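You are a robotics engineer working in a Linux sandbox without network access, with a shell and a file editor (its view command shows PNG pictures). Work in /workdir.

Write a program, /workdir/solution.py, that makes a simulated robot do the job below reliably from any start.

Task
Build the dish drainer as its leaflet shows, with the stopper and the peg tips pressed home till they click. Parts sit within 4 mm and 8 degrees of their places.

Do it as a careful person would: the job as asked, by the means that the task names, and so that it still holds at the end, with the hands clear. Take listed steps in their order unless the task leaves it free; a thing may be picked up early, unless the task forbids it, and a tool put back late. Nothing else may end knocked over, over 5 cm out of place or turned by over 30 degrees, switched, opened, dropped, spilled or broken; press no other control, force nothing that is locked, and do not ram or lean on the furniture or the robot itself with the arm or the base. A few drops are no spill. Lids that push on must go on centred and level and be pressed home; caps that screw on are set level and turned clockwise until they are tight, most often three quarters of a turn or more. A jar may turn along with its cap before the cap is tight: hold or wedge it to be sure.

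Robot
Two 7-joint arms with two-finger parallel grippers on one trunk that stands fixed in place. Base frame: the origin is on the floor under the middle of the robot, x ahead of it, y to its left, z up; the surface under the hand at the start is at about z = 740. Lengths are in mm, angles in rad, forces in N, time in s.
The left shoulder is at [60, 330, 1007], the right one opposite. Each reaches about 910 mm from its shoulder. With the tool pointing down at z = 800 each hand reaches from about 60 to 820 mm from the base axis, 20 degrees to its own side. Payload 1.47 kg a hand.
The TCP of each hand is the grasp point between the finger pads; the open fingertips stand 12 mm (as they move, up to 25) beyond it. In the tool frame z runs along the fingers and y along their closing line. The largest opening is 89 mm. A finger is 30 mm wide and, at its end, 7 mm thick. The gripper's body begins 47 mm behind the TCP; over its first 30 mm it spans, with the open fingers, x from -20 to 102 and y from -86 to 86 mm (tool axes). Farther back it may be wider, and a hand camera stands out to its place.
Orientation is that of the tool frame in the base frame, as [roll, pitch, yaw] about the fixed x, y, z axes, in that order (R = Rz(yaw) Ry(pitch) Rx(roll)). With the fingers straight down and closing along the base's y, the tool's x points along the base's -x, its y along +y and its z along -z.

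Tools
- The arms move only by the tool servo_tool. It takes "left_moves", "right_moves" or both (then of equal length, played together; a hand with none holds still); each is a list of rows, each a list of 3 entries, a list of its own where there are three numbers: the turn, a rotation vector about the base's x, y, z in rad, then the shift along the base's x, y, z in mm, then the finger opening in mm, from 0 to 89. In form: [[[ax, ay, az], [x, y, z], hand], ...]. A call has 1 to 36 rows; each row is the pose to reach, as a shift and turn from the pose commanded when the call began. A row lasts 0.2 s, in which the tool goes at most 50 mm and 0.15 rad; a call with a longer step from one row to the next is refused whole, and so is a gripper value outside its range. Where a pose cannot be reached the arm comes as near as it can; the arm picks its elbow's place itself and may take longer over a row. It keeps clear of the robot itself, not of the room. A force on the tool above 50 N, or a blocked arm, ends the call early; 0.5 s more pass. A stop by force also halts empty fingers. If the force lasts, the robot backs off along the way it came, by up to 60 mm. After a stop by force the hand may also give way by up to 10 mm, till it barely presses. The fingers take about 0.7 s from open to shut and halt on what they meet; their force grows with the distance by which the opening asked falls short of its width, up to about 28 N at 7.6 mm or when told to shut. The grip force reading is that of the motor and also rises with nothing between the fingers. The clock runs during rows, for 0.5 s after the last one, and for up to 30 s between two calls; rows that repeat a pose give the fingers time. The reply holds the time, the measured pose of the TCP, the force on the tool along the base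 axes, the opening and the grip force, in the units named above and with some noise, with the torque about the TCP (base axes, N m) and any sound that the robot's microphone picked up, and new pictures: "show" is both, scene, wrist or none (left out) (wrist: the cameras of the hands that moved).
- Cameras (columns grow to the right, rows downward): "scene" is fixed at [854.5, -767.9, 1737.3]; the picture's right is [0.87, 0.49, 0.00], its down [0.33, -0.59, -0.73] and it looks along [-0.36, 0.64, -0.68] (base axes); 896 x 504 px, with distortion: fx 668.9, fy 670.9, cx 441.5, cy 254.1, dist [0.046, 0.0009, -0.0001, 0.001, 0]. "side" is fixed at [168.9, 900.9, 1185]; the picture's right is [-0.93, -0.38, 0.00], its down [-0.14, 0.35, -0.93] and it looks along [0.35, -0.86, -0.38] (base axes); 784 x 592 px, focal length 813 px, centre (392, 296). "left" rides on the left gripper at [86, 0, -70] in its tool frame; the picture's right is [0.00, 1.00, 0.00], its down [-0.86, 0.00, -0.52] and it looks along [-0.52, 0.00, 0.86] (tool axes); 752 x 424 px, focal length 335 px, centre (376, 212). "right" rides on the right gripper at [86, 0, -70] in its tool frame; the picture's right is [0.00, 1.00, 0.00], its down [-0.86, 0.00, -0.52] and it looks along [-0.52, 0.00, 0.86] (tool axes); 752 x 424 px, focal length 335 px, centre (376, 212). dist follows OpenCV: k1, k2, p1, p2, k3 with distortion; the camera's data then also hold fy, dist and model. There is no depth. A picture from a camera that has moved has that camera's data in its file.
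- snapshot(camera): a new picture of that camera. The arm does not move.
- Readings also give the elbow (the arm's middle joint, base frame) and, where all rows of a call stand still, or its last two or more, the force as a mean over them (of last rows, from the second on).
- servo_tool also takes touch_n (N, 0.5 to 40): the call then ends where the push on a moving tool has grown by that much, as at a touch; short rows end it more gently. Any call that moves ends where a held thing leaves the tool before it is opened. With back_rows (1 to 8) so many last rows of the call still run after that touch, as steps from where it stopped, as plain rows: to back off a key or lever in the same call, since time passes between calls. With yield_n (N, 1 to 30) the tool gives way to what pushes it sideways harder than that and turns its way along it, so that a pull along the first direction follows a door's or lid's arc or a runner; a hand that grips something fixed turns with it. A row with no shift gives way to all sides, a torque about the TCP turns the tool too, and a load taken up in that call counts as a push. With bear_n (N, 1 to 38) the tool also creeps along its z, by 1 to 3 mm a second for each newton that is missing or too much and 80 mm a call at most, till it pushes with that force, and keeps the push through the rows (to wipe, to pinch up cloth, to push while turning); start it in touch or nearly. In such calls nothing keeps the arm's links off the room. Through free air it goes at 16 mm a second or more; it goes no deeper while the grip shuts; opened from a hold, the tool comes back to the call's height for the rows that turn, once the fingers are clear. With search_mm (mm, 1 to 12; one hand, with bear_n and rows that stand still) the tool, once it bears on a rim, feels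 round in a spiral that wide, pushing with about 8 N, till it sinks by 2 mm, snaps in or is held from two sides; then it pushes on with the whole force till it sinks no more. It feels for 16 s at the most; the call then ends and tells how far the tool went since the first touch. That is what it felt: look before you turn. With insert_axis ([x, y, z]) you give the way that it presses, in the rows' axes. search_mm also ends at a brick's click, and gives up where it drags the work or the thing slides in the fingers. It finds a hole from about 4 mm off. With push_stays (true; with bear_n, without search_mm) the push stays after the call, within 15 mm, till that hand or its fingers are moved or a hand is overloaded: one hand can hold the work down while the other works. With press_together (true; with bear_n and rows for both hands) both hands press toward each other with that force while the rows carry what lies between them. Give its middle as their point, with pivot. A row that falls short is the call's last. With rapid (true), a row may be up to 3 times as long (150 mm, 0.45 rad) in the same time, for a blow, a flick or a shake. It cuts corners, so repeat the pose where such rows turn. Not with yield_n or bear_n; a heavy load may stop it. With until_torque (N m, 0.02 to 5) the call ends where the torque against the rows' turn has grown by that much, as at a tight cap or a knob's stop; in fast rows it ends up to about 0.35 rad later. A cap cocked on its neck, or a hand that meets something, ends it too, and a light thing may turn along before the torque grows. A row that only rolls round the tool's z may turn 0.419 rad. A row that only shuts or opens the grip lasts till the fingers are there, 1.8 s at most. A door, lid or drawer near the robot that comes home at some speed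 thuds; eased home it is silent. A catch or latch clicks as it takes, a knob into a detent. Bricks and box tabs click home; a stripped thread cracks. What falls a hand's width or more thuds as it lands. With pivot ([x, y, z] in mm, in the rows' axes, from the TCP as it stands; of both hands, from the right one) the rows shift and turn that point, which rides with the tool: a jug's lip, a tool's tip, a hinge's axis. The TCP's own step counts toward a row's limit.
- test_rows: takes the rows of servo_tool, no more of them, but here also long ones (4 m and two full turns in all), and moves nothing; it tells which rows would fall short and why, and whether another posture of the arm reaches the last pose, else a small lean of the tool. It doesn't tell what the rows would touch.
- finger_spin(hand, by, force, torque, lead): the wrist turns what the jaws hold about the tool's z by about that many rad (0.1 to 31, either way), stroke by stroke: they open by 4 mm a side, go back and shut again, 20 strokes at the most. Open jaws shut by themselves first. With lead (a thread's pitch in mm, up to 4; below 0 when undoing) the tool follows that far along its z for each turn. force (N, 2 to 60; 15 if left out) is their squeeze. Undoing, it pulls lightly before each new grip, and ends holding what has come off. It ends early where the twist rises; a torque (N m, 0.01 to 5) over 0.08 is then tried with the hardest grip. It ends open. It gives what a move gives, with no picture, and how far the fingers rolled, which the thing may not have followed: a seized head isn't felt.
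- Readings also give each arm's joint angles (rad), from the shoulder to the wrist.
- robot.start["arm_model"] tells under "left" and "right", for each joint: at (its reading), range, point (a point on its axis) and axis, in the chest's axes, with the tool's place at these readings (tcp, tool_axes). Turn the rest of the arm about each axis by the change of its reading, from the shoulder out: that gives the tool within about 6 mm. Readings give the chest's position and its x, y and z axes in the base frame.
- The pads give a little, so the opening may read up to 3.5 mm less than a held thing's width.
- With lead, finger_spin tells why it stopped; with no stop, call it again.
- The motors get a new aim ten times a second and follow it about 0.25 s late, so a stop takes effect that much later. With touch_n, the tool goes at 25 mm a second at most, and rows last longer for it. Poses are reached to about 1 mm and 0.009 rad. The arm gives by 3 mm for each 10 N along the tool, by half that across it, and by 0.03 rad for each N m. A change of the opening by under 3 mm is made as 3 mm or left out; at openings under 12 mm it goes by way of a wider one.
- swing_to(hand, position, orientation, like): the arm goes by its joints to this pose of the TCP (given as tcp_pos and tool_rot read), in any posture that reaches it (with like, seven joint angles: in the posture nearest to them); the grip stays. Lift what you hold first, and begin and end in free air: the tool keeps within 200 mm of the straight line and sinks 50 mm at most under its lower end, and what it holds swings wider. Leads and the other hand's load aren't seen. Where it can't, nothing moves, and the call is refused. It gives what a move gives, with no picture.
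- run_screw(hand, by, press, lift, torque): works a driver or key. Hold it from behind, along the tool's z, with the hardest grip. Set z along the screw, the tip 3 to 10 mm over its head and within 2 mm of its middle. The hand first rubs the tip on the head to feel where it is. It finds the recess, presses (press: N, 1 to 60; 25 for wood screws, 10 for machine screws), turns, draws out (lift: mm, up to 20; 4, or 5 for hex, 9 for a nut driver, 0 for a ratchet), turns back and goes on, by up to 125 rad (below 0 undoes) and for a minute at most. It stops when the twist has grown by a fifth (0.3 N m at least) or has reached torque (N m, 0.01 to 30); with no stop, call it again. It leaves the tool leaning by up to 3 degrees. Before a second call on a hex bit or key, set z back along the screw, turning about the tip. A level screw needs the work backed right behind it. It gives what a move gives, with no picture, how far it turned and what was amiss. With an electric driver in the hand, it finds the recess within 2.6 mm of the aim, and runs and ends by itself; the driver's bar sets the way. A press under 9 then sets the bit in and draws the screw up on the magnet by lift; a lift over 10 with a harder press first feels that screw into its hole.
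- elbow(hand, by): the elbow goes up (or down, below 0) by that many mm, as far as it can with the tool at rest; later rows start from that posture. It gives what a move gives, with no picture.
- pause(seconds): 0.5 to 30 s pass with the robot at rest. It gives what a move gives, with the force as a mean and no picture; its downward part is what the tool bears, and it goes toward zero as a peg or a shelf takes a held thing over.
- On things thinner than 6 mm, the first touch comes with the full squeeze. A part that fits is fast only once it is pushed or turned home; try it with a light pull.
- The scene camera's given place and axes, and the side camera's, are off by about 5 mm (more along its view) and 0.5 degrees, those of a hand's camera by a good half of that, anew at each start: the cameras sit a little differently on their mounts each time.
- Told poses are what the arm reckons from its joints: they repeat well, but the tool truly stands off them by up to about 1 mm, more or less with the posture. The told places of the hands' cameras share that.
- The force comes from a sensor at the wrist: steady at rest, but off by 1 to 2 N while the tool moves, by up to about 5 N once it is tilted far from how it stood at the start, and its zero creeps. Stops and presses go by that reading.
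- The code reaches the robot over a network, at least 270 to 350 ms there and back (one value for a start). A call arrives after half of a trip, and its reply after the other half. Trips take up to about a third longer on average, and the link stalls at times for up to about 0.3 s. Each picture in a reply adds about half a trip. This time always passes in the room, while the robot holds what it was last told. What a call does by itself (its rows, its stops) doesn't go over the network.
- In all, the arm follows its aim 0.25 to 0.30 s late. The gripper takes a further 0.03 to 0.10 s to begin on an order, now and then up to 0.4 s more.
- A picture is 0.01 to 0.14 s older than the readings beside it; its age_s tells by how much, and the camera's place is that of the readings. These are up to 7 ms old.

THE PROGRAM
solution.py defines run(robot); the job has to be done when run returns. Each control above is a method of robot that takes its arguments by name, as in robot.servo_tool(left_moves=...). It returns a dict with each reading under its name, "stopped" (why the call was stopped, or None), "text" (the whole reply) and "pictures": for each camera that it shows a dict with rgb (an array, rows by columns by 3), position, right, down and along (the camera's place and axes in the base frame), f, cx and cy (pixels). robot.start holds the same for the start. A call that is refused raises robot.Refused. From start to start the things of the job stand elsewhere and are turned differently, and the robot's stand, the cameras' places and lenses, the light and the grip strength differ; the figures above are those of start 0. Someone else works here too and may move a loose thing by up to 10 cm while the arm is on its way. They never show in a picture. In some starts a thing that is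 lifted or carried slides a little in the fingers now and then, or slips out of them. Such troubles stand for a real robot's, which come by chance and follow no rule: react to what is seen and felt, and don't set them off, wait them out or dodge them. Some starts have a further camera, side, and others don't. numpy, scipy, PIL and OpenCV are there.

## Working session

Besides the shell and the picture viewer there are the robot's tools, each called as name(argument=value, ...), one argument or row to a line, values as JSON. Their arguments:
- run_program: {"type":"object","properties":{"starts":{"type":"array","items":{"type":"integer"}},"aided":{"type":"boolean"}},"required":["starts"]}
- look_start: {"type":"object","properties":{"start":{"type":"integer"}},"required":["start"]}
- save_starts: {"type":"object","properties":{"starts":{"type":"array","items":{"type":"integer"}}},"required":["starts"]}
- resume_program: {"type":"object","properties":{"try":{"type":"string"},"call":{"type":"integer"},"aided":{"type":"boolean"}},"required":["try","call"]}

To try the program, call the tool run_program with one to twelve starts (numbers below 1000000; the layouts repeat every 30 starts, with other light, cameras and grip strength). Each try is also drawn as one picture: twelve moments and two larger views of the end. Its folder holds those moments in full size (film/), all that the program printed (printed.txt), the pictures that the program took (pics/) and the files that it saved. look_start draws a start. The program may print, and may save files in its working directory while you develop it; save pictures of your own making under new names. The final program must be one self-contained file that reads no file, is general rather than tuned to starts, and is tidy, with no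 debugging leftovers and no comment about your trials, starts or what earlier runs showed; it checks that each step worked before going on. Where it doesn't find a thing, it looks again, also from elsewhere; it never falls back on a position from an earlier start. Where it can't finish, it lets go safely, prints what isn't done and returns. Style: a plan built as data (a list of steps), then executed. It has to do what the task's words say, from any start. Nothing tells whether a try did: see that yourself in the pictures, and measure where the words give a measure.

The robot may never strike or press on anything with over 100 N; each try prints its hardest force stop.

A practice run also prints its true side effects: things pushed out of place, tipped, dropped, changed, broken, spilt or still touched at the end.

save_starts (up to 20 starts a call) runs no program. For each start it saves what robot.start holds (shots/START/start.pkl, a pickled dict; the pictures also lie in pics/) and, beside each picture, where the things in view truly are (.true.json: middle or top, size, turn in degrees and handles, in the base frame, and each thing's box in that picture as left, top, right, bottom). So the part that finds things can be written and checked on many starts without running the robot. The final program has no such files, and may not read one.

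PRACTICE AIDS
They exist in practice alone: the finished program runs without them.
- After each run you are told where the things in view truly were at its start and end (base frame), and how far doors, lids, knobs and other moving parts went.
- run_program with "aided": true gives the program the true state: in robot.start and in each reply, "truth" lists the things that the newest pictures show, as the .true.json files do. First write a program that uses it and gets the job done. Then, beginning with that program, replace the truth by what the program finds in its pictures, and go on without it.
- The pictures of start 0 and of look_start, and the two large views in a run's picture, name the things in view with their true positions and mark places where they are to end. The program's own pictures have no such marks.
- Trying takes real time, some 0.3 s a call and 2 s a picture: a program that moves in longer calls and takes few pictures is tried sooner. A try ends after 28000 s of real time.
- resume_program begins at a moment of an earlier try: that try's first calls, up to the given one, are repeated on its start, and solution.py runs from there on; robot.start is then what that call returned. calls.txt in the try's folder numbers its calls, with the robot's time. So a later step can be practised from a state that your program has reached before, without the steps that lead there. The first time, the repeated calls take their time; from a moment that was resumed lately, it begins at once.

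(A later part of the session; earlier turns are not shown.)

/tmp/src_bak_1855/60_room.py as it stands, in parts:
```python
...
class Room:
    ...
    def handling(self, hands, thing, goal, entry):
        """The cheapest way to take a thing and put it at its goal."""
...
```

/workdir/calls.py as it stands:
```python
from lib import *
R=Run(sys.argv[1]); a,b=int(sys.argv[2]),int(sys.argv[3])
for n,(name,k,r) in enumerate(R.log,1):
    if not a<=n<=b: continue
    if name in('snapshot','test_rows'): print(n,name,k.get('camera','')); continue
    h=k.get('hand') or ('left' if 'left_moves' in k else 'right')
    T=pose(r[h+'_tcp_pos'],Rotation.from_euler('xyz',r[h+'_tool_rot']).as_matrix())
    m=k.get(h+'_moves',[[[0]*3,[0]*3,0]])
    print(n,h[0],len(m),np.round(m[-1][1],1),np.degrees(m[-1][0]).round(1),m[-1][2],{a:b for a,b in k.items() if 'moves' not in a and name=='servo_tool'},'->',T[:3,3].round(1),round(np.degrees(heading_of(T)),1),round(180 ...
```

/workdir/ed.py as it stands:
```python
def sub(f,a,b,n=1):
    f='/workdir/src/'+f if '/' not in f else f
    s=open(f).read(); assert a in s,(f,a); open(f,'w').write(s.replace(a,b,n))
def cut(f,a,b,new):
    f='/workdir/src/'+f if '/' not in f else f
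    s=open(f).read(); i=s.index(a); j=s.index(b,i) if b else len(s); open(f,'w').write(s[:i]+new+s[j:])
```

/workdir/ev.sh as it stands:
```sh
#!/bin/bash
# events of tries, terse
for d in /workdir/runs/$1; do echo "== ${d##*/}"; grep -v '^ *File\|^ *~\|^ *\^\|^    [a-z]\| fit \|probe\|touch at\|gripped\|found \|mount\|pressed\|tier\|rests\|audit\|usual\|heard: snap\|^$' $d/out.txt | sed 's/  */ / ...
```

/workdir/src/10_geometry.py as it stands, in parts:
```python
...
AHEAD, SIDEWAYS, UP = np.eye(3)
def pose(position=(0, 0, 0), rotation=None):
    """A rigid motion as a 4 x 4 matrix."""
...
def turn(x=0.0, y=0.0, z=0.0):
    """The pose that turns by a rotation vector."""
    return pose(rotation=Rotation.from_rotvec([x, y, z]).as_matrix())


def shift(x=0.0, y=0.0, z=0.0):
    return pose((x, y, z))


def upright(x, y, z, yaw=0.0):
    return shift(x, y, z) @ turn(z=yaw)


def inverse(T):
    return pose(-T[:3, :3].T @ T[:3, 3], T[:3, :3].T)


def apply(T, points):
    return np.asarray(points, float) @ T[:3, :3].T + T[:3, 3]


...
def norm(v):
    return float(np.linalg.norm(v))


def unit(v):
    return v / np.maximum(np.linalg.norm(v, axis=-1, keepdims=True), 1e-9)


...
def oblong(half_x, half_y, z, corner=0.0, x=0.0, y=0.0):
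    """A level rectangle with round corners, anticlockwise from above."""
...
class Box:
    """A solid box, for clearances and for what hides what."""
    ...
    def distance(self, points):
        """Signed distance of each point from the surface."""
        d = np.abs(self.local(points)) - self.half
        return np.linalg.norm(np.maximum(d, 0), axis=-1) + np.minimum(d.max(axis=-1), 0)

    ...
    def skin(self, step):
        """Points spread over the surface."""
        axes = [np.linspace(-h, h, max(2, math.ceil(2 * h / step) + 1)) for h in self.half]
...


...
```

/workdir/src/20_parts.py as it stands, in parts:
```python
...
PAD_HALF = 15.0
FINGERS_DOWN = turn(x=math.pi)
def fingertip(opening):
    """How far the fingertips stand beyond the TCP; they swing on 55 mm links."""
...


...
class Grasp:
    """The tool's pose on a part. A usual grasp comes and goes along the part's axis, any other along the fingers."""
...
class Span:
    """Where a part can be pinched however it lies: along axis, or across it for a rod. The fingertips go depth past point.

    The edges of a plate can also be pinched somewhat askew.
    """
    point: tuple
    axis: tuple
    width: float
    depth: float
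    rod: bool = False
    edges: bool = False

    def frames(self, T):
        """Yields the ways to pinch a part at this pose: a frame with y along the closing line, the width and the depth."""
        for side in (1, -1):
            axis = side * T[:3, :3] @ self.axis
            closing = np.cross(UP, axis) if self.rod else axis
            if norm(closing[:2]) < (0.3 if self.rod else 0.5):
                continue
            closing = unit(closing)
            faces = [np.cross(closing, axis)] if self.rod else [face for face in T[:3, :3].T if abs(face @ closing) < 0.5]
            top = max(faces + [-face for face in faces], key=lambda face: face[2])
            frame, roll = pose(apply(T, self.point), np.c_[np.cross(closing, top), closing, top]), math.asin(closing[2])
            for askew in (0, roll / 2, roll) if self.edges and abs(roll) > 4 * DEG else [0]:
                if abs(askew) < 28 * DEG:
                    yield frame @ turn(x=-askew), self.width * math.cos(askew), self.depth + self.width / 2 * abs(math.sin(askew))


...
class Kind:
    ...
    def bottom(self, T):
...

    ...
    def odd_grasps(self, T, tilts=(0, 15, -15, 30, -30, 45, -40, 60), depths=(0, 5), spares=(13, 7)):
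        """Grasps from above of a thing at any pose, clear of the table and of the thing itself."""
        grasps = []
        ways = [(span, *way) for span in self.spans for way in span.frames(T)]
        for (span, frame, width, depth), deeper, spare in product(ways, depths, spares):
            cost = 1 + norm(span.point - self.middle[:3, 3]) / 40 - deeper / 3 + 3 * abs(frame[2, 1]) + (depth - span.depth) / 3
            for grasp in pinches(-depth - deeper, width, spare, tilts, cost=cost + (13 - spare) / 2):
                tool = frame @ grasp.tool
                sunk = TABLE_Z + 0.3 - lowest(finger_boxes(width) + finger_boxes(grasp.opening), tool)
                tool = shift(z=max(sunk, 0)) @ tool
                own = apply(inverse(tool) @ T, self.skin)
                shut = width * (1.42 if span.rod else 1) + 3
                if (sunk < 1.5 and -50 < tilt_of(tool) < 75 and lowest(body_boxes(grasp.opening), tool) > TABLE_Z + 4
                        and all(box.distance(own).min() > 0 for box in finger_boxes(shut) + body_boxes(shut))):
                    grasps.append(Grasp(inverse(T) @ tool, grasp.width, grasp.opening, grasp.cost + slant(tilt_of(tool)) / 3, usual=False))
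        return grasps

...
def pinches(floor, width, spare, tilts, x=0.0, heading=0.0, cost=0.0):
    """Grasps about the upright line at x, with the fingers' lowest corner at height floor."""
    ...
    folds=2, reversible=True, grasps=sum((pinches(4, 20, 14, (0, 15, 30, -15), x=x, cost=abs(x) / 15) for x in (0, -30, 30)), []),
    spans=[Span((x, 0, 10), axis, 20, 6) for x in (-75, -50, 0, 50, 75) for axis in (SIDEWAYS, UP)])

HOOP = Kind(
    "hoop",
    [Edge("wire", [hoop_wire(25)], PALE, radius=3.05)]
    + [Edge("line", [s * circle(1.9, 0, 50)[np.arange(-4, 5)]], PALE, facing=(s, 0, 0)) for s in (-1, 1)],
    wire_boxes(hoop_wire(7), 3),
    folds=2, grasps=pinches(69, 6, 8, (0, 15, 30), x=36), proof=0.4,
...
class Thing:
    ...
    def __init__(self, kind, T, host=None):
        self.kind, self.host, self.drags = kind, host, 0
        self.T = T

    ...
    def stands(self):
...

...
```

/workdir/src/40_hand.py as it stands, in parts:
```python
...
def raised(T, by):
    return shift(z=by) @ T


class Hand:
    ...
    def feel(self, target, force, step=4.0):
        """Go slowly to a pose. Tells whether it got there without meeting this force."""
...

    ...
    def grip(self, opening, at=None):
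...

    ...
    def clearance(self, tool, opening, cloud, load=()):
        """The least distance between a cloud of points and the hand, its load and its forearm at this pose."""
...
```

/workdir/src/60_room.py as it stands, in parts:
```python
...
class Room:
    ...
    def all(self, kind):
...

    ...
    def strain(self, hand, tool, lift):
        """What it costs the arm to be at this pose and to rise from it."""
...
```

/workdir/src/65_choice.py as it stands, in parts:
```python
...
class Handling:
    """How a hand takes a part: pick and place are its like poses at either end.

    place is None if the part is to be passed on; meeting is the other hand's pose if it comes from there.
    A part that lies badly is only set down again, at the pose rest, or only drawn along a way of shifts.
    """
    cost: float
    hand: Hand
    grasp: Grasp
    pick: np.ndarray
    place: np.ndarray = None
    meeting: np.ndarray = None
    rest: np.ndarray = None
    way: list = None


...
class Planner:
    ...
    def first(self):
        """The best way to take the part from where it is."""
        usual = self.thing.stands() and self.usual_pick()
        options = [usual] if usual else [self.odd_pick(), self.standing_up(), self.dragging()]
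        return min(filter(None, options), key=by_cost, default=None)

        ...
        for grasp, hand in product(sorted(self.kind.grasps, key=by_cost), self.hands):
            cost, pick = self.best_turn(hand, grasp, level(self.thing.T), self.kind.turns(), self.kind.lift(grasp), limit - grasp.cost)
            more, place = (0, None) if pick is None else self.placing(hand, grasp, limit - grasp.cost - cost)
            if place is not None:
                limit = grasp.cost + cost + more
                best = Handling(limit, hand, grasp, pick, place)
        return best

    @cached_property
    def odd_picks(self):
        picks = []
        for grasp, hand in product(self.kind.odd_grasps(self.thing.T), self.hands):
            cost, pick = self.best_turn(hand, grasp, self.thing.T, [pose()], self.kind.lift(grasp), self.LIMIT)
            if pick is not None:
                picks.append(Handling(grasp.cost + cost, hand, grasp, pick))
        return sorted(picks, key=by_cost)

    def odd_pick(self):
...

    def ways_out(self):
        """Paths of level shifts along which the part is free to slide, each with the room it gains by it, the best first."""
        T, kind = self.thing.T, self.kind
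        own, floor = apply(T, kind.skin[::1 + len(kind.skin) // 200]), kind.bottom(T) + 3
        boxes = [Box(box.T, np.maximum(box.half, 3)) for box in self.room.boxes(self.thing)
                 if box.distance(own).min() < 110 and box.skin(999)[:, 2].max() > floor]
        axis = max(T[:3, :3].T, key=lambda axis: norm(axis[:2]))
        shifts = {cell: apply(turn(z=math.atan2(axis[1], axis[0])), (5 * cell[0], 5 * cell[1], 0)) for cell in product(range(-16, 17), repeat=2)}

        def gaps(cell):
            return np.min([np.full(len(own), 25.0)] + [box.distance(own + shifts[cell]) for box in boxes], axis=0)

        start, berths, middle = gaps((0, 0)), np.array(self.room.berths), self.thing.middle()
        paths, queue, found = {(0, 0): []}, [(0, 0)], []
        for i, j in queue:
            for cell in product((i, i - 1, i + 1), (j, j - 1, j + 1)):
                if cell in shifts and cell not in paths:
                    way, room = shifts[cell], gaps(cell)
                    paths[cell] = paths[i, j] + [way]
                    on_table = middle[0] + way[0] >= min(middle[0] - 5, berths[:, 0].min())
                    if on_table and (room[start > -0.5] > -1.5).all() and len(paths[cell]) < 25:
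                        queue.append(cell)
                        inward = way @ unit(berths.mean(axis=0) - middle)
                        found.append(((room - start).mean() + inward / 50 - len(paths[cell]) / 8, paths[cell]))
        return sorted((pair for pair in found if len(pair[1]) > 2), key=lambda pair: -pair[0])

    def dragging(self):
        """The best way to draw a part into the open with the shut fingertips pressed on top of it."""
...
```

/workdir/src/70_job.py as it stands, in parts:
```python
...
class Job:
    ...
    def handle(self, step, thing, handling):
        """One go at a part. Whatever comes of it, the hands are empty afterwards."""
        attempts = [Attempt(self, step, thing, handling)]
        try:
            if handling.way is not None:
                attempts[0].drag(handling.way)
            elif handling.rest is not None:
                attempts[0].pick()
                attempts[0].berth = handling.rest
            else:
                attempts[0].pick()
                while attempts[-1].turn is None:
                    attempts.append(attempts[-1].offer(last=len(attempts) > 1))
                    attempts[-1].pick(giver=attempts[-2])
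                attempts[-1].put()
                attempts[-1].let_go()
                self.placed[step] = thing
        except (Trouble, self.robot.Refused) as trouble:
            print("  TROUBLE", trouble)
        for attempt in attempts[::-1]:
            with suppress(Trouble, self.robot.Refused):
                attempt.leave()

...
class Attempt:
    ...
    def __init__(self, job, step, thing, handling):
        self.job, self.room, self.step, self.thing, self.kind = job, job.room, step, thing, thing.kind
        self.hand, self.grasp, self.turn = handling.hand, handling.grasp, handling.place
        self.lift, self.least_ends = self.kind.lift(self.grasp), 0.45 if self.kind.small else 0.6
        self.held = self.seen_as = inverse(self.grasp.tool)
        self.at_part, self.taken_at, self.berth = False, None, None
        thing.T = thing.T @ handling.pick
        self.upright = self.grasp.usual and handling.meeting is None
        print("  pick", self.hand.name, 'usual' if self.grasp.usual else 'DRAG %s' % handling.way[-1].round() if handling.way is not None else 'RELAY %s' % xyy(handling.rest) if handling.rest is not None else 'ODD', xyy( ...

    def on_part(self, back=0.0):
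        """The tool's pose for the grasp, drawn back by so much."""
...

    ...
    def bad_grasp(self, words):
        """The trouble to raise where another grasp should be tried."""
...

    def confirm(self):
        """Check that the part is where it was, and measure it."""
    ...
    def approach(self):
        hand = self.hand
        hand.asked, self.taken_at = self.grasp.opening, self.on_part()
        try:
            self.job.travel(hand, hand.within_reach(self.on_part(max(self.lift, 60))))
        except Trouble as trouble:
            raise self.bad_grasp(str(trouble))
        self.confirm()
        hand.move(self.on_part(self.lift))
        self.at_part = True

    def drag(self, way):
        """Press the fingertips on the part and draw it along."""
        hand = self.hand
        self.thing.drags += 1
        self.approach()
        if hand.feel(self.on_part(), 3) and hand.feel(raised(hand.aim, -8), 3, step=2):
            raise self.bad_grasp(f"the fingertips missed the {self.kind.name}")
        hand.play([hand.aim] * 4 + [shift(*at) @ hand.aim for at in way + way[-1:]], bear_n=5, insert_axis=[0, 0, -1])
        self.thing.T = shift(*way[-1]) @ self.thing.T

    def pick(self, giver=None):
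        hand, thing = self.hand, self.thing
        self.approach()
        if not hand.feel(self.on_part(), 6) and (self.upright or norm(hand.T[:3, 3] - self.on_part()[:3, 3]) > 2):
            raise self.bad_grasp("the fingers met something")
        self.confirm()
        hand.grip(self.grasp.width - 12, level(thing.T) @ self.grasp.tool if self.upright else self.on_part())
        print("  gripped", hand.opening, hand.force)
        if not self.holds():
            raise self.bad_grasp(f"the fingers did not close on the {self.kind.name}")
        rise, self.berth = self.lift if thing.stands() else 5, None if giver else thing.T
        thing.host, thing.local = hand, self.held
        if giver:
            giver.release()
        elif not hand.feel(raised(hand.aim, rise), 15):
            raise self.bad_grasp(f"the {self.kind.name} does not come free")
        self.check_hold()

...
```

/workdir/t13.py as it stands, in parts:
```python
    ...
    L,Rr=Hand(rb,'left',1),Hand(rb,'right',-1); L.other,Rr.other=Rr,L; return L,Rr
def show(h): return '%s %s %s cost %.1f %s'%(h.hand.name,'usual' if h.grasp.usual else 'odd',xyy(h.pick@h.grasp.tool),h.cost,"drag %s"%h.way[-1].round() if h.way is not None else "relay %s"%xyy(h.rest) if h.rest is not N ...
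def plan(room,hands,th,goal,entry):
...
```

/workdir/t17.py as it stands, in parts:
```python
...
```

resume_program(
  try="runs/025_start17",
  call=165,
)

```text
start 17: the program ran to its end; ended at 4066 s after 1455 calls; force stops 0; side effects: none; picture: runs/028_start17/film.png
truly, at the start (base frame, mm): bamboo rail middle [350.0, 217.0, 750.0], turned -76.0 degrees; bamboo rail middle [400.0, -33.0, 750.0], turned -81.0 degrees; plate hoop middle [429.0, 353.0, 794.0], turned -2.0 degrees; plate hoop middle [465.0, 352.0, 794.0], turned -2.0 degrees; plate hoop middle [501.0, 351.0, 794.0], turned -2.0 degrees; plate hoop middle [537.0, 350.0, 794.0], turned -2.0 degrees; plate hoop middle [573.0, 349.0, 794.0], turned -2.0 degrees; plate hoop middle [609.0, 348.0, 794.0], turned -2.0 degrees; glass peg middle [555.0, -303.0, 801.0], turned 93.0 degrees; glass peg middle [510.0, -306.0, 801.0], turned 93.0 degrees; glass peg middle [465.0, -308.0, 801.0], turned 93.0 degrees; cream cutlery holder middle [761.0, -225.0, 790.0], turned 3.0 degrees; divider middle [599.0, -301.0, 800.0], turned -87.0 degrees; divider middle [643.0, -299.0, 800.0], turned -87.0 degrees; peg tip middle [334.0, 35.0, 750.0], turned -6.0 degrees; peg tip middle [405.0, -188.0, 750.0], turned -163.0 degrees
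truly, at the end (base frame, mm): bamboo rail middle [603.0, 133.0, 755.0], turned -90.0 degrees; bamboo rail middle [467.0, 78.0, 755.0], turned -94.0 degrees; plate hoop middle [429.0, 353.0, 794.0], turned -2.0 degrees; plate hoop middle [465.0, 352.0, 794.0], turned -2.0 degrees; plate hoop middle [501.0, 351.0, 794.0], turned -2.0 degrees; plate hoop middle [537.0, 350.0, 794.0], turned -2.0 degrees; plate hoop middle [573.0, 349.0, 794.0], turned -2.0 degrees; plate hoop middle [609.0, 348.0, 794.0], turned -2.0 degrees; glass peg middle [555.0, -303.0, 801.0], turned 93.0 degrees; glass peg middle [510.0, -306.0, 801.0], turned 93.0 degrees; glass peg middle [465.0, -308.0, 801.0], turned 93.0 degrees; cream cutlery holder middle [761.0, -225.0, 790.0], turned 3.0 degrees; divider middle [599.0, -301.0, 800.0], turned -87.0 degrees; divider middle [643.0, -299.0, 800.0], turned -87.0 degrees; peg tip middle [334.0, 35.0, 750.0], turned -6.0 degrees; peg tip middle [405.0, -188.0, 750.0], turned -163.0 degrees
 cpu 1021.7 calls 1452 undone ['rail 2 on'] 2 troubles
```

```bash
cd /workdir; ./ev.sh '028*' 130; grep "found" runs/028*/out.txt | cut -c1-70
```

```text
== 028_start17
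rail 1| TROUBLE the rail is not where it was| tray [551.8 65.6 740.3 -89.9 0.1] 0.89 1957| FOUND rail [602. 133.8 755.1 -89.8 0.1] tray|rail 2| TROUBLE no part or no grasp| tray [551.7 65.7 740. -89.9 0.1] 0.91 1943| inspected [464.7 77.2 756.3 -94.1 93.7] 0.91 706 flat 0.87| FOUND rail [464.2 77.2 755.3 -94.1 90. ] None|rail 2| pick left DRAG [83. 39. 0.] [ 0. 34.5 10. -0. 90. ] 20.0 -45 pass| #280 STOP: stopped in row 3 (left hand): the held thing left the tool; the commanded pose is now the measured one| tray [551.9 65.7 740.2 -89.9 0.1] 0.84 1956| inspected [464.7 77.1 756.3 -94.1 93.3] 0.88 705 flat 0.83| FOUND rail [464.7 77.1 756.3 85.9 86.7] None|rail 2| pick left DRAG [62. 31. 0.] [ -0.2 35. 12. -175.9 93.3] 30.0 -45 pass| tray [551.8 65.6 740.2 -89.9 0.1] 0.86 1952| inspected [464.8 77.2 756.3 -94.1 94. ] 0.91 705 flat 0.85| FOUND rail [464.8 77.2 756.3 85.9 86. ] None|rail 2| pick left DRAG [62. 31. 0.] [ -0.1 35.1 12.4 -175.2 94. ] 40.0 -45 pass| tray [552.1 65.5 740. -90. 0.1] 0.9 1955| inspected [465. 77.1 755.6 -94. 93.9] 0.92 705 flat 0.86| FOUND rail [465. 77.1 755.6 86. 86.1] None|rail 2| pick left DRAG [62. 31. 0.] [ -0. 35.1 12.4 -175.4 93.9] 50.0 -45 pass| tray [552.1 65.8 740.5 -89.9 0.1] 0.88 1956| inspected [465.4 77.4 756.7 -94. 94.1] 0.9 706 flat 0.84| FOUND rail [465.4 77.4 756.7 86. 85.9] None|rail 2| pick left DRAG [62. 31. 0.] [ -0. 35.1 12.5 -175.2 94.1] 60.0 -45 pass| tray [552.2 65.7 740.3 -89.9 0.1] 0.89 1949| inspected [465.4 77.2 756.3 -94. 93.9] 0.91 705 flat 0.84| FOUND rail [465.4 77.2 756.3 86. 86.1] None|rail 2| pick left DRAG [62. 31. 0.] [ 0. 35.1 12.4 -175.5 93.9] 70.0 -45 pass| tray [552.2 65.6 740.1 -89.9 0.1] 0.86 1953| inspected [465.5 77.3 756.8 -93.9 94.1] 0.9 709 flat 0.83| FOUND rail [465.5 77.3 756.8 86.1 85.9] None|rail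 2| pick left DRAG [63. 36. 0.] [ 0. 35.1 12.5 -175.4 94.1] 80.0 -45 pass| tray [552.2 65.6 740.1 -89.9 0.1] 0.89 1958| inspected [465.7 77.5 756.2 -93.9 93.8] 0.91 706 flat 0.85| FOUND rail [465.7 77.5 756.2 86.1 86.2] None|rail 2| pick left DRAG [63. 36. 0.] [ -0.1 35.1 12.3 -175.4 93.8] 90.0 -45 pass| tray [552. 65.9 740.1 -89.9 0.1] 0.89 1949| inspected [465.8 77.4 756.2 86. 86.3] 0.9 705 flat 0.85| FOUND rail [465.8 77.4 756.2 86. 86.3] None|rail 2| pick left DRAG [63. 36. 0.] [ -0.1 35. 12.3 -175.6 93.7] 100.0 -45 pass| tray [552.4 65.8 740.1 -89.9 0.1] 0.87 1953| inspected [465.5 77.4 755.5 -94. 93.9] 0.92 705 flat 0.86| FOUND rail [465.5 77.4 755.5 86. 86.1] None| tray [552.1 65.6 740. -89.9 0.1] 0.88 1957|rail 2| pick left DRAG [62. 31. 0.] [ -0.1 35.1 12.4 -175.4 93.9] 110.0 -45 pass| tray [552.4 65.8 740.2 -89.9 0.1] 0.9 1955| inspected [465.9 77.4 756.2 86. 86.2] 0.9 706 flat 0.84| FOUND rail [465.9 77.4 756.2 86. 86.2] None|rail 2| pick left DRAG [63. 36. 0.] [ 0. 35.1 12.3 -175.7 93.8] 120.0 -45 pass| tray [552.4 65.7 740. -90. 0.1] 0.88 1954| inspected [466. 77.7 756. -93.9 94. ] 0.91 706 flat 0.85| FOUND rail [466. 77.7 756. 86.1 86. ] None|rail 2| pick left DRAG [62. 31. 0.] [ -0.2 35.1 12.5 -175.2 94. ] 130.0 -45 pass| #962 STOP: stopped in row 3 (left hand): the held thing left the tool; the commanded pose is now the measured one| tray [552.4 65.9 740.2 -89.9 0.1] 0.87 1961| inspected [466.4 78.1 756.8 -94.2 94. ] 0.91 710 flat 0.85| FOUND rail [466.4 78.1 756.8 85.8 86. ] None|rail 2| pick left DRAG [62. 31. 0.] [ -0.1 35.1 12.4 -175.3 94. ] 140.0 -45 pass| tray [552.2 65.7 740.3 -90. 0.1] 0.9 1954| inspected [466.5 78.1 756.6 -94.1 93.7] 0.9 708 fl

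  found tray [551.7  65.5 740.4 -89.9   0.1]
  found leaflet [724.8 113.6 739.6 -95.8   0. ]
  found holder [ 760.8 -225.1  740.2   93.4    0. ]
  found hoop rack [517.  351.1 740.   -1.8   0. ]
  found peg block [ 554.9 -303.3  740.3    2.9    0. ]
  found stopper [ 335.8 -371.8  740.1   -0.     0. ]
  found tip [333.7  35.3 740.4  -0.    0. ]
  found tip [315.4 -37.8 740.2  -0.    0. ]
  found tip [ 404.9 -187.1  740.1   -0.     0. ]
  found rail [606.9 133.7 740.2  89.7   0. ]
```

```bash
cd /workdir; python3 calls.py 028_start17 273 283 | cut -c1-200; grep -n "fit rail.*confirm" runs/028*/out.txt | sed -n 3,4p | cut -c1-40
```

```text
273 l 7 [   0.     0.  -167.1] [-0.  0. -0.] 3 {} -> [464.   77.3 849.8] -45.2 0.3 op 2.9 F [-0.1, 0.1, -0.5] M [-0.04, -0.02, 0.01]  
274 snapshot left
275 l 2 [  0.1  -0.5 -20. ] [ 0. -0.  0.] 3 {} -> [464.4  76.4 829.8] -45.2 0.3 op 2.9 F [-0.2, 0.1, -0.4] M [-0.04, -0.02, 0.01]  
276 l 11 [ -0.    0.1 -40. ] [ 0.  -0.1  0. ] 3 {'touch_n': 3} -> [464.5  76.9 790.1] -44.8 0.1 op 2.9 F [0.0, 0.1, -0.4] M [-0.04, 0.0, 0.01]  
277 l 5 [ 0.  0. -8.] [0. 0. 0.] 3 {'touch_n': 3} -> [464.7  76.8 789.8] -44.8 0.2 op 2.9 F [0.1, 0.2, -0.2] M [-0.06, 0.0, 0.01]  stopped in row 2 (
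278 l 25 [83.  39.1  0. ] [0. 0. 0.] 3 {'bear_n': 5, 'insert_axis': [0, 0, -1]} -> [547.9 115.1 769.3] -44.8 0.0 op 0.0 F [-1.8, -0.4, 4.8] M [-0.01, 0.05, 0.05]  
279 l 4 [0. 0. 0.] [0. 0. 0.] 3.0 {} -> [547.9 115.2 769.3] -44.9 0.1 op 0.0 F [-2.7, -0.6, 5.7] M [-0.02, 0.05, 0.02]  
280 l 3 [-0. -0. 55.] [-0.  0. -0.] 3.0 {} -> [546.2 115.5 819. ] -45.2 0.2 op 4.0 F [-0.4, 0.1, -0.8] M [-0.04, -0.06, 0.0]  stopped in row 3 (
281 test_rows 
282 l 7 [  0.    0.  164.1] [0. 0. 0.] 89.0 {} -> [545.7 115.4 983.2] -45.2 0.3 op 88.3 F [-0.4, 0.2, -0.7] M [-0.05, -0.06, 0.01]  
283 l 10 [-25.  -33.5  -0. ] [-18.8 -24.9  16.5] 89.0 {} -> [521.3  82.4 983.7] -28.2 30.7 op 88.3 F [0.3, 0.4, -0.5] M [-0.12, -0.01, -0.03]  
37:    #334 fit rail      [454.8  77.8 7
44:    #395 fit rail      [454.4  77.6 7
```

```bash
cd /workdir; cat > e.py <<'EOF'
from ed import *
cut('65_choice.py','    def ways_out(','    @cached_property\n    def takings','''    def slides(self):
        """For each way in which the part is free to slide: what that gains in room for the fingers, its heading and how far."""
        T, kind, middle = self.thing.T, self.kind, self.thing.middle()
        own, berths = apply(T, kind.skin[::1 + len(kind.skin) // 200]), np.array(self.room.berths)
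        boxes = [Box(box.T, np.maximum(box.half, 3)) for box in self.room.boxes(self.thing)
                 if box.distance(own).min() < 130 and box.skin(999)[:, 2].max() > kind.bottom(T) + 3]
        fingers = [apply(T @ grasp.tool, oblong(PAD_HALF, grasp.opening / 2 + 5, fingertip(grasp.width) - 3))
                   for grasp in kind.odd_grasps(T, tilts=[0], depths=[0], spares=[13])] or [own]

        def gaps(points):
            return np.min([np.full(points.shape[:-1], 20.0)] + [box.distance(points) for box in boxes], axis=0)

        def room(way):
            return gaps(fingers + way).min(axis=1).max() + gaps(own + way).mean() / 4

        axis, clear, found = max(T[:3, :3].T, key=lambda axis: norm(axis[:2])), own[gaps(own) > -0.5], []
        for heading in math.atan2(axis[1], axis[0]) + np.arange(16) * math.pi / 8:
            ahead, options = turn(z=heading)[:3, 0], []
            for far in range(5, 101, 5):
                if (gaps(clear + far * ahead) < -1.5).any() or middle[0] + far * ahead[0] < min(middle[0] - 5, berths[:, 0].min()):
                    break
                inward = far * ahead @ unit(berths.mean(axis=0) - middle)
                options.append((room(far * ahead) - room(0 * ahead) + inward / 80 - far / 40, heading, far))
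            found += sorted(options[2:])[-1:]
        return sorted(found, reverse=True)

    def pushing(self):
        """The best way to push a part that lies too close to other things into the open, with the fingers nearly shut."""
        thing, kind, opening = self.thing, self.kind, 6
        own = apply(thing.T, kind.skin)
        heights = np.arange(kind.bottom(thing.T) + 0.5, own[:, 2].max() - 2, 4)
        for gain, heading, far in [] if thing.host or (thing.stands() and kind.height > 30) else self.slides():
            frame = upright(*thing.middle()[:2], 0, heading)
            behind = min(x for x, y, _ in apply(inverse(frame), own) if abs(y) < 16) - 19
            way, options = (far + 4) * frame[:3, 0], []
            for height, quarter, hand in product(heights, range(4), self.hands):
                tool = frame @ upright(behind, 0, height + fingertip(opening), quarter * math.pi / 2) @ FINGERS_DOWN
                cost = max(self.room.strain(hand, shift(*share * way) @ tool, 40) for share in (0, 1)) + (height - heights[0]) / 4
                options.append(Handling(cost, hand, Grasp(inverse(thing.T) @ tool, opening, opening, 0, usual=False), pose(), way=way))
            for option in sorted((option for option in options if option.cost < self.LIMIT), key=by_cost):
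                tool, hand = thing.T @ option.grasp.tool, option.hand
                tools = (raised(shift(*share * way) @ tool, up) for share, up in product(np.linspace(0, 1, 5), (0, 40)))
                if hand.clearance(tool, opening, own) > 1 and all(hand.clearance(T, opening, self.cloud) > 0.3 for T in tools):
                    return replace(option, cost=option.cost + (60 if gain < 4 else 45 if kind.small else 20) + 10 * thing.pushes)
        return None

''')
sub('65_choice.py','self.dragging()','self.pushing()')
sub('65_choice.py','only drawn along a way of shifts.','only pushed along by the shift way.')
sub('65_choice.py','    way: list = None','    way: np.ndarray = None')
sub('20_parts.py','self.kind, self.host, self.drags =','self.kind, self.host, self.pushes =')
cut('70_job.py','    def drag(','        hand.grip(self.grasp.width - 12','''        if not hand.feel(self.on_part(), 6) and (self.upright or norm(hand.T[:3, 3] - self.on_part()[:3, 3]) > 2):
            raise self.bad_grasp("the fingers met something")

    def push(self, way):
        self.thing.pushes += 1
        self.approach()
        self.hand.feel(shift(*way) @ self.hand.aim, 6)
        self.thing.T = self.hand.T @ inverse(self.grasp.tool)

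    def pick(self, giver=None):
        hand, thing = self.hand, self.thing
        self.approach()
        self.confirm()
''')
sub('70_job.py','        self.at_part = True\n\n        if not','        self.at_part = True\n        if not')
sub('70_job.py','attempts[0].drag(','attempts[0].push(')
sub('70_job.py',"'DRAG %s' % handling.way[-1].round()","'PUSH %s' % handling.way.round()")
sub('/workdir/t13.py','h.way[-1].round()','h.way.round()')
sub('20_parts.py','''for axis in (SIDEWAYS, UP)])

HOOP''','''for axis in (SIDEWAYS, UP)]
    + [Span((x, 0, 10), axis, 20, -7) for x in (-30, 0, 30) for axis in (SIDEWAYS, UP)])

HOOP''')
sub('20_parts.py','''            cost = 1 + norm(span.point - self.middle[:3, 3]) / 40 - deeper / 3 + 3 * abs(frame[2, 1]) + (depth - span.depth) / 3
            for grasp in pinches(-depth - deeper, width, spare, tilts, cost=cost + (13 - spare) / 2):
''','''            cost = (1 + norm(span.point - self.middle[:3, 3]) / 40 + 3 * abs(frame[2, 1]) + (13 - spare) / 2
                    + (depth - span.depth - deeper) / 3 + max(0, -span.depth))
            for grasp in pinches(-depth - deeper, width, spare, tilts if span.depth > 0 else [0], cost=cost):
''')
sub('20_parts.py','''    The edges of a plate can also be pinched somewhat askew.''','''    The edges of a plate can also be pinched somewhat askew. A depth below 0 is a shallow pinch, for want of room.''')
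EOF
python3 e.py; ./build.sh; python3 t17.py 025_start17:7 028_start17:3 025_start3:7 026_start25:3 2>&1 | cut -c1-330
```

```text
2141 solution.py
025_start17 7 rail [464.8  77.  755.8  85.8  86. ] 320 grasps; gaps [1.5 1.5 1.2 1.2 1.1 1.1] tilt 0 | right odd [-30.  32.  10.  -0.  90.] cost 24.8 pass | left usual [30. -0. -9. -0.  0.] cost 8.2 put 9.7
028_start17 3 rail [547.3 115.8 755.3 -94.1  90. ] 320 grasps; gaps [17.4 17.4 17.3 17.3 16.9 16.9] tilt 0 | right odd [ 75.  19.  10. 180.  90.] cost 11.0 pass | left usual [ -0.  -0.  29. 180. 180.] cost 6.1 put 17.1
025_start3 7 divider [ 439.8 -265.7  742.7   93.8   90. ] 160 grasps; gaps [-1.3 -1.3 -1.7 -1.7 -1.7 -1.7] tilt 0 | left odd [  0.   23.7 -19.  -90.   90. ] cost 25.8 drag [99.  7.  0.] 3.5
026_start25 3 stopper [609.  -92.5 756.2  88.7 115.8] 50 grasps; gaps [ 2.2  1.9 -1.1 -1.4 -1.4 -1.4] tilt 34 | left odd [ -18.1   -3.6   -9.  -168.8   30. ] cost 42.9 relay [ 563.7 -218.4  753.2  -92.4   90. ] 1.8
```

```bash
cd /workdir && ls && wc -l src/*.py debug_tail.py && cat build.sh && cat debug_tail.py && cat exp5.py exp6.py
```

```text
ba.py
build.sh
cal1.py
cal2.py
cal3.py
calls.py
data
debug_tail.py
dev.py
e.py
ed.py
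ev.sh
exp1.py
exp2.py
exp3.py
exp4.py
exp5.py
exp6.py
g1.py
geo.py
jl.py
l1.py
lf.sh
lg.sh
lib.py
mont.py
pics
runs
shots
sm.sh
solution.py
src
src_bak26
st.py
start0
t1.py
t10.py
t11.py
t12.py
t13.py
t14.py
t15.py
t16.py
t17.py
t18.py
t19.py
t2.py
t20.py
t21.py
t22.py
t23.py
t24.py
t3.py
t4.py
t5.py
t6.py
t7.py
t8.py
t9.py
tune.py
v1.py
view
    24 src/00_head.py
   149 src/10_geometry.py
   368 src/20_parts.py
   357 src/30_vision.py
   187 src/40_hand.py
    28 src/50_plan.py
   165 src/60_room.py
   227 src/65_choice.py
   563 src/70_job.py
    73 debug_tail.py
  2141 total
#!/bin/bash
cd /workdir; cat src/[0-8]*.py > solution.py
if [ "$1" != final ]; then cat debug_tail.py >> solution.py; fi
if [ -n "$2" ]; then cat $2 >> solution.py; fi
python3 -c "import solution" && wc -l solution.py


# ---- debugging tail
import pickle, time, traceback, sys
np.set_printoptions(suppress=True, precision=2, linewidth=200)
def xyy(T): return np.r_[T[:3,3],np.degrees(yaw_of(T)),np.degrees(lean_of(T))].round(1)
LOG=[]; STATE={}
import builtins
LINES=[]
def print(*a,**k):
    LINES.append(' '.join(str(x) for x in a))
    if 'TROUBLE' in LINES[-1] and LINES[-1]!='  TROUBLE dropped' or 'LOST' in LINES[-1]:
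        STATE['bad']=STATE.get('bad',0)+1
        if STATE['bad']>STATE.get('most',9): STATE['most']=999; raise RuntimeError('too many troubles')

class Logged:
    def __init__(self, robot): self.r=robot; self.start=robot.start; self.Refused=robot.Refused; self.n=0; self.resumed()
    def resumed(self):
        if self.start.get('t')==0.0: return
        s=dict(self.r.pause(seconds=0.5)); s['pictures']={c:self.r.snapshot(camera=c)['pictures'][c] for c in('left','right')}
        s.setdefault('arm_model',self.start.get('arm_model') or {'left':{'point':[[60,330,0]]},'right':{'point':[[60,-330,0]]}}); self.start=s; STATE['start']=s
    def __getattr__(self, name):
        f=getattr(self.r,name)
        def call(**k):
            self.n+=1; STATE['n']=self.n
            try: r=f(**k)
            except self.Refused as e:
                LOG.append(('test_rows',k,{})); print('      #%d STOP REFUSED %s %s'%(self.n,name,e)); raise
            LOG.append((name,k,{a:({c:{x:y for x,y in p.items() if x!='rgb'} for c,p in b.items()} if a=='pictures' else b) for a,b in r.items()}))
            if r.get('truth'): STATE['truth']=r['truth']
            if r.get('stopped') and 'as much as was asked' not in r['stopped']: print('      #%d STOP: %s'%(self.n,r['stopped'][:160]))
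            if name=='test_rows' and 'fall short' in r['text']: print('      #%d TEST %s'%(self.n,r['text'][:200]))
            for l in r['text'].split('\n'):
                if l.startswith(('sound','heard')) or 'click' in l or 'thud' in l: print('      #%d %s'%(self.n,l[:200]))
            return r
        return call
_fit=fit
def fit(kind,T,views,sigma,frame=None,hiding=(),mount_sigma=None):
    f=_fit(kind,T,views,sigma,frame,hiding,mount_sigma)
    if len(views)<4 or mount_sigma is not None:
        d=untwist(inverse(T)@f.T)
        who=[sys._getframe(k).f_code.co_name for k in (1,2,3)]; who='<'.join(w for w in who if w!='refresh')
        print('    #%d fit %-9s %s d=%s %s sup %.2f e %.2f n %d %s'%(STATE['n'],kind.name,xyy(f.T),d[:3].round(1),np.degrees(d[3:]).round(1),f.support,f.ends,f.count,who))
        FITS.append((STATE['n'],kind.name,T,f.T,f.support,f.count,np.array(sigma),frame,[(b.T,b.half) for b in hiding],[(v.n,v.hand.name,v.tool,v.opening,v.hand.mount) for v in views],who))
    return f
FITS=[]; NOTES=[]
_vi=View.__init__
def _view_init(self,hand,picture):
    _vi(self,hand,picture); self.n=STATE['n']; self.opening=hand.opening; VIEWS.append((self.n,hand.name,hand.T,hand.opening,hand.mount))
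View.__init__=_view_init
VIEWS=[]
_ji=Job.__init__
def _job_init(self,robot):
    _ji(self,robot); STATE['job']=self; STATE['mount0']=[h.mount for h in self.hands]
Job.__init__=_job_init
_sv=Job.survey
def _survey(self):
    try: _sv(self)
    finally:
        for t in self.room.things:
            if t.host is None: print('  found',t.kind.name,xyy(t.T))
        for h,m in zip(self.hands,STATE['mount0']): print('  mount',untwist(inverse(m)@h.mount)*(1,1,1,1e3,1e3,1e3))
        STATE['things']=[(t.kind.name,t.T) for t in self.room.things]; STATE['mounts']=[h.mount for h in self.hands]
Job.survey=_survey
_run=run
def run(robot):
    t=time.process_time()
    try: _run(Logged(robot))
    except Exception as e: STATE['end']=repr(e); LINES.append(traceback.format_exc() if 'too many' not in repr(e) else '')
    finally:
        print('cpu',round(time.process_time()-t,1),'calls',STATE.get('n'))
        open('out.txt','w').write('\n'.join(LINES)+'\n'); builtins.print(STATE.get('end') or '',*LINES[-1:],'undone',[s.words[:9] for s in PLAN if s not in STATE['job'].placed][:4],sum('TROUBLE' in l for l in LINES),'troubles')
        pickle.dump(dict(notes=NOTES,log=LOG,fits=FITS,views=VIEWS,things=STATE.get('things'),mounts=STATE.get('mounts'),start={k:v for k,v in STATE.get('start',robot.start).items() if k!='pictures'}),open('log.pkl','wb'))
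# drop parts on purpose
RND=np.random.default_rng(int(abs(hash(time.time()))%1e6))
_put=Attempt.put; DROPPED=[]
R_,H_,D_,P_,T_=RAIL_STEPS,HOOP_STEPS,DIVIDER_STEPS,PEG_STEPS,TIP_STEPS
SETS=[([*R_,*H_],[R_[1],H_[1],H_[4]]),
      ([HOLDER_STEP,*D_,*P_],[D_[0],D_[1],P_[1]]),
      ([*R_,*H_],[R_[0],H_[0],H_[5]])]
_sv2=Job.survey
def _survey2(self):
    _sv2(self); k=PICK(self); PLAN[:]=SETS[k][0]; STATE['drops']=SETS[k][1]
Job.survey=_survey2
def _dput(self):
    job=self.job
    if DROPPED.count(self.step)>=STATE['drops'].count(self.step): return _put(self)
    DROPPED.append(self.step); hand=self.hand
    way=job.way(hand,self.over_goal(self.step.entry+25))
    poses=sum(hand.poses(way,15),[]); k=int(RND.integers(0,max(1,len(poses)-4)))
    here=hand.aim; done=0
    for w,leg in zip(way,hand.poses(way,15)):
        if done+len(leg)>k: break
        hand.move(w); done+=len(leg)
    hand.move(poses[k]); rows=hand.rows((poses[k+1:]+poses[-1:]*4)[:4])
    for r in rows: r[2]=min(89.,self.grasp.width+25)
    hand.asked=rows[-1][2]
    hand.read(job.robot.servo_tool(**{hand.name+'_moves':rows})); hand.aim=hand.T
    print('  INJECT drop',k,len(poses)); raise Trouble('dropped')
Attempt.put=_dput
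PICK=lambda job:int(job.tray.T[0,3]/50+job.tray.T[1,3]/50+.5)%3
STATE['most']=3
PLAN[:]=list(RAIL_STEPS); STATE['most']=4
```

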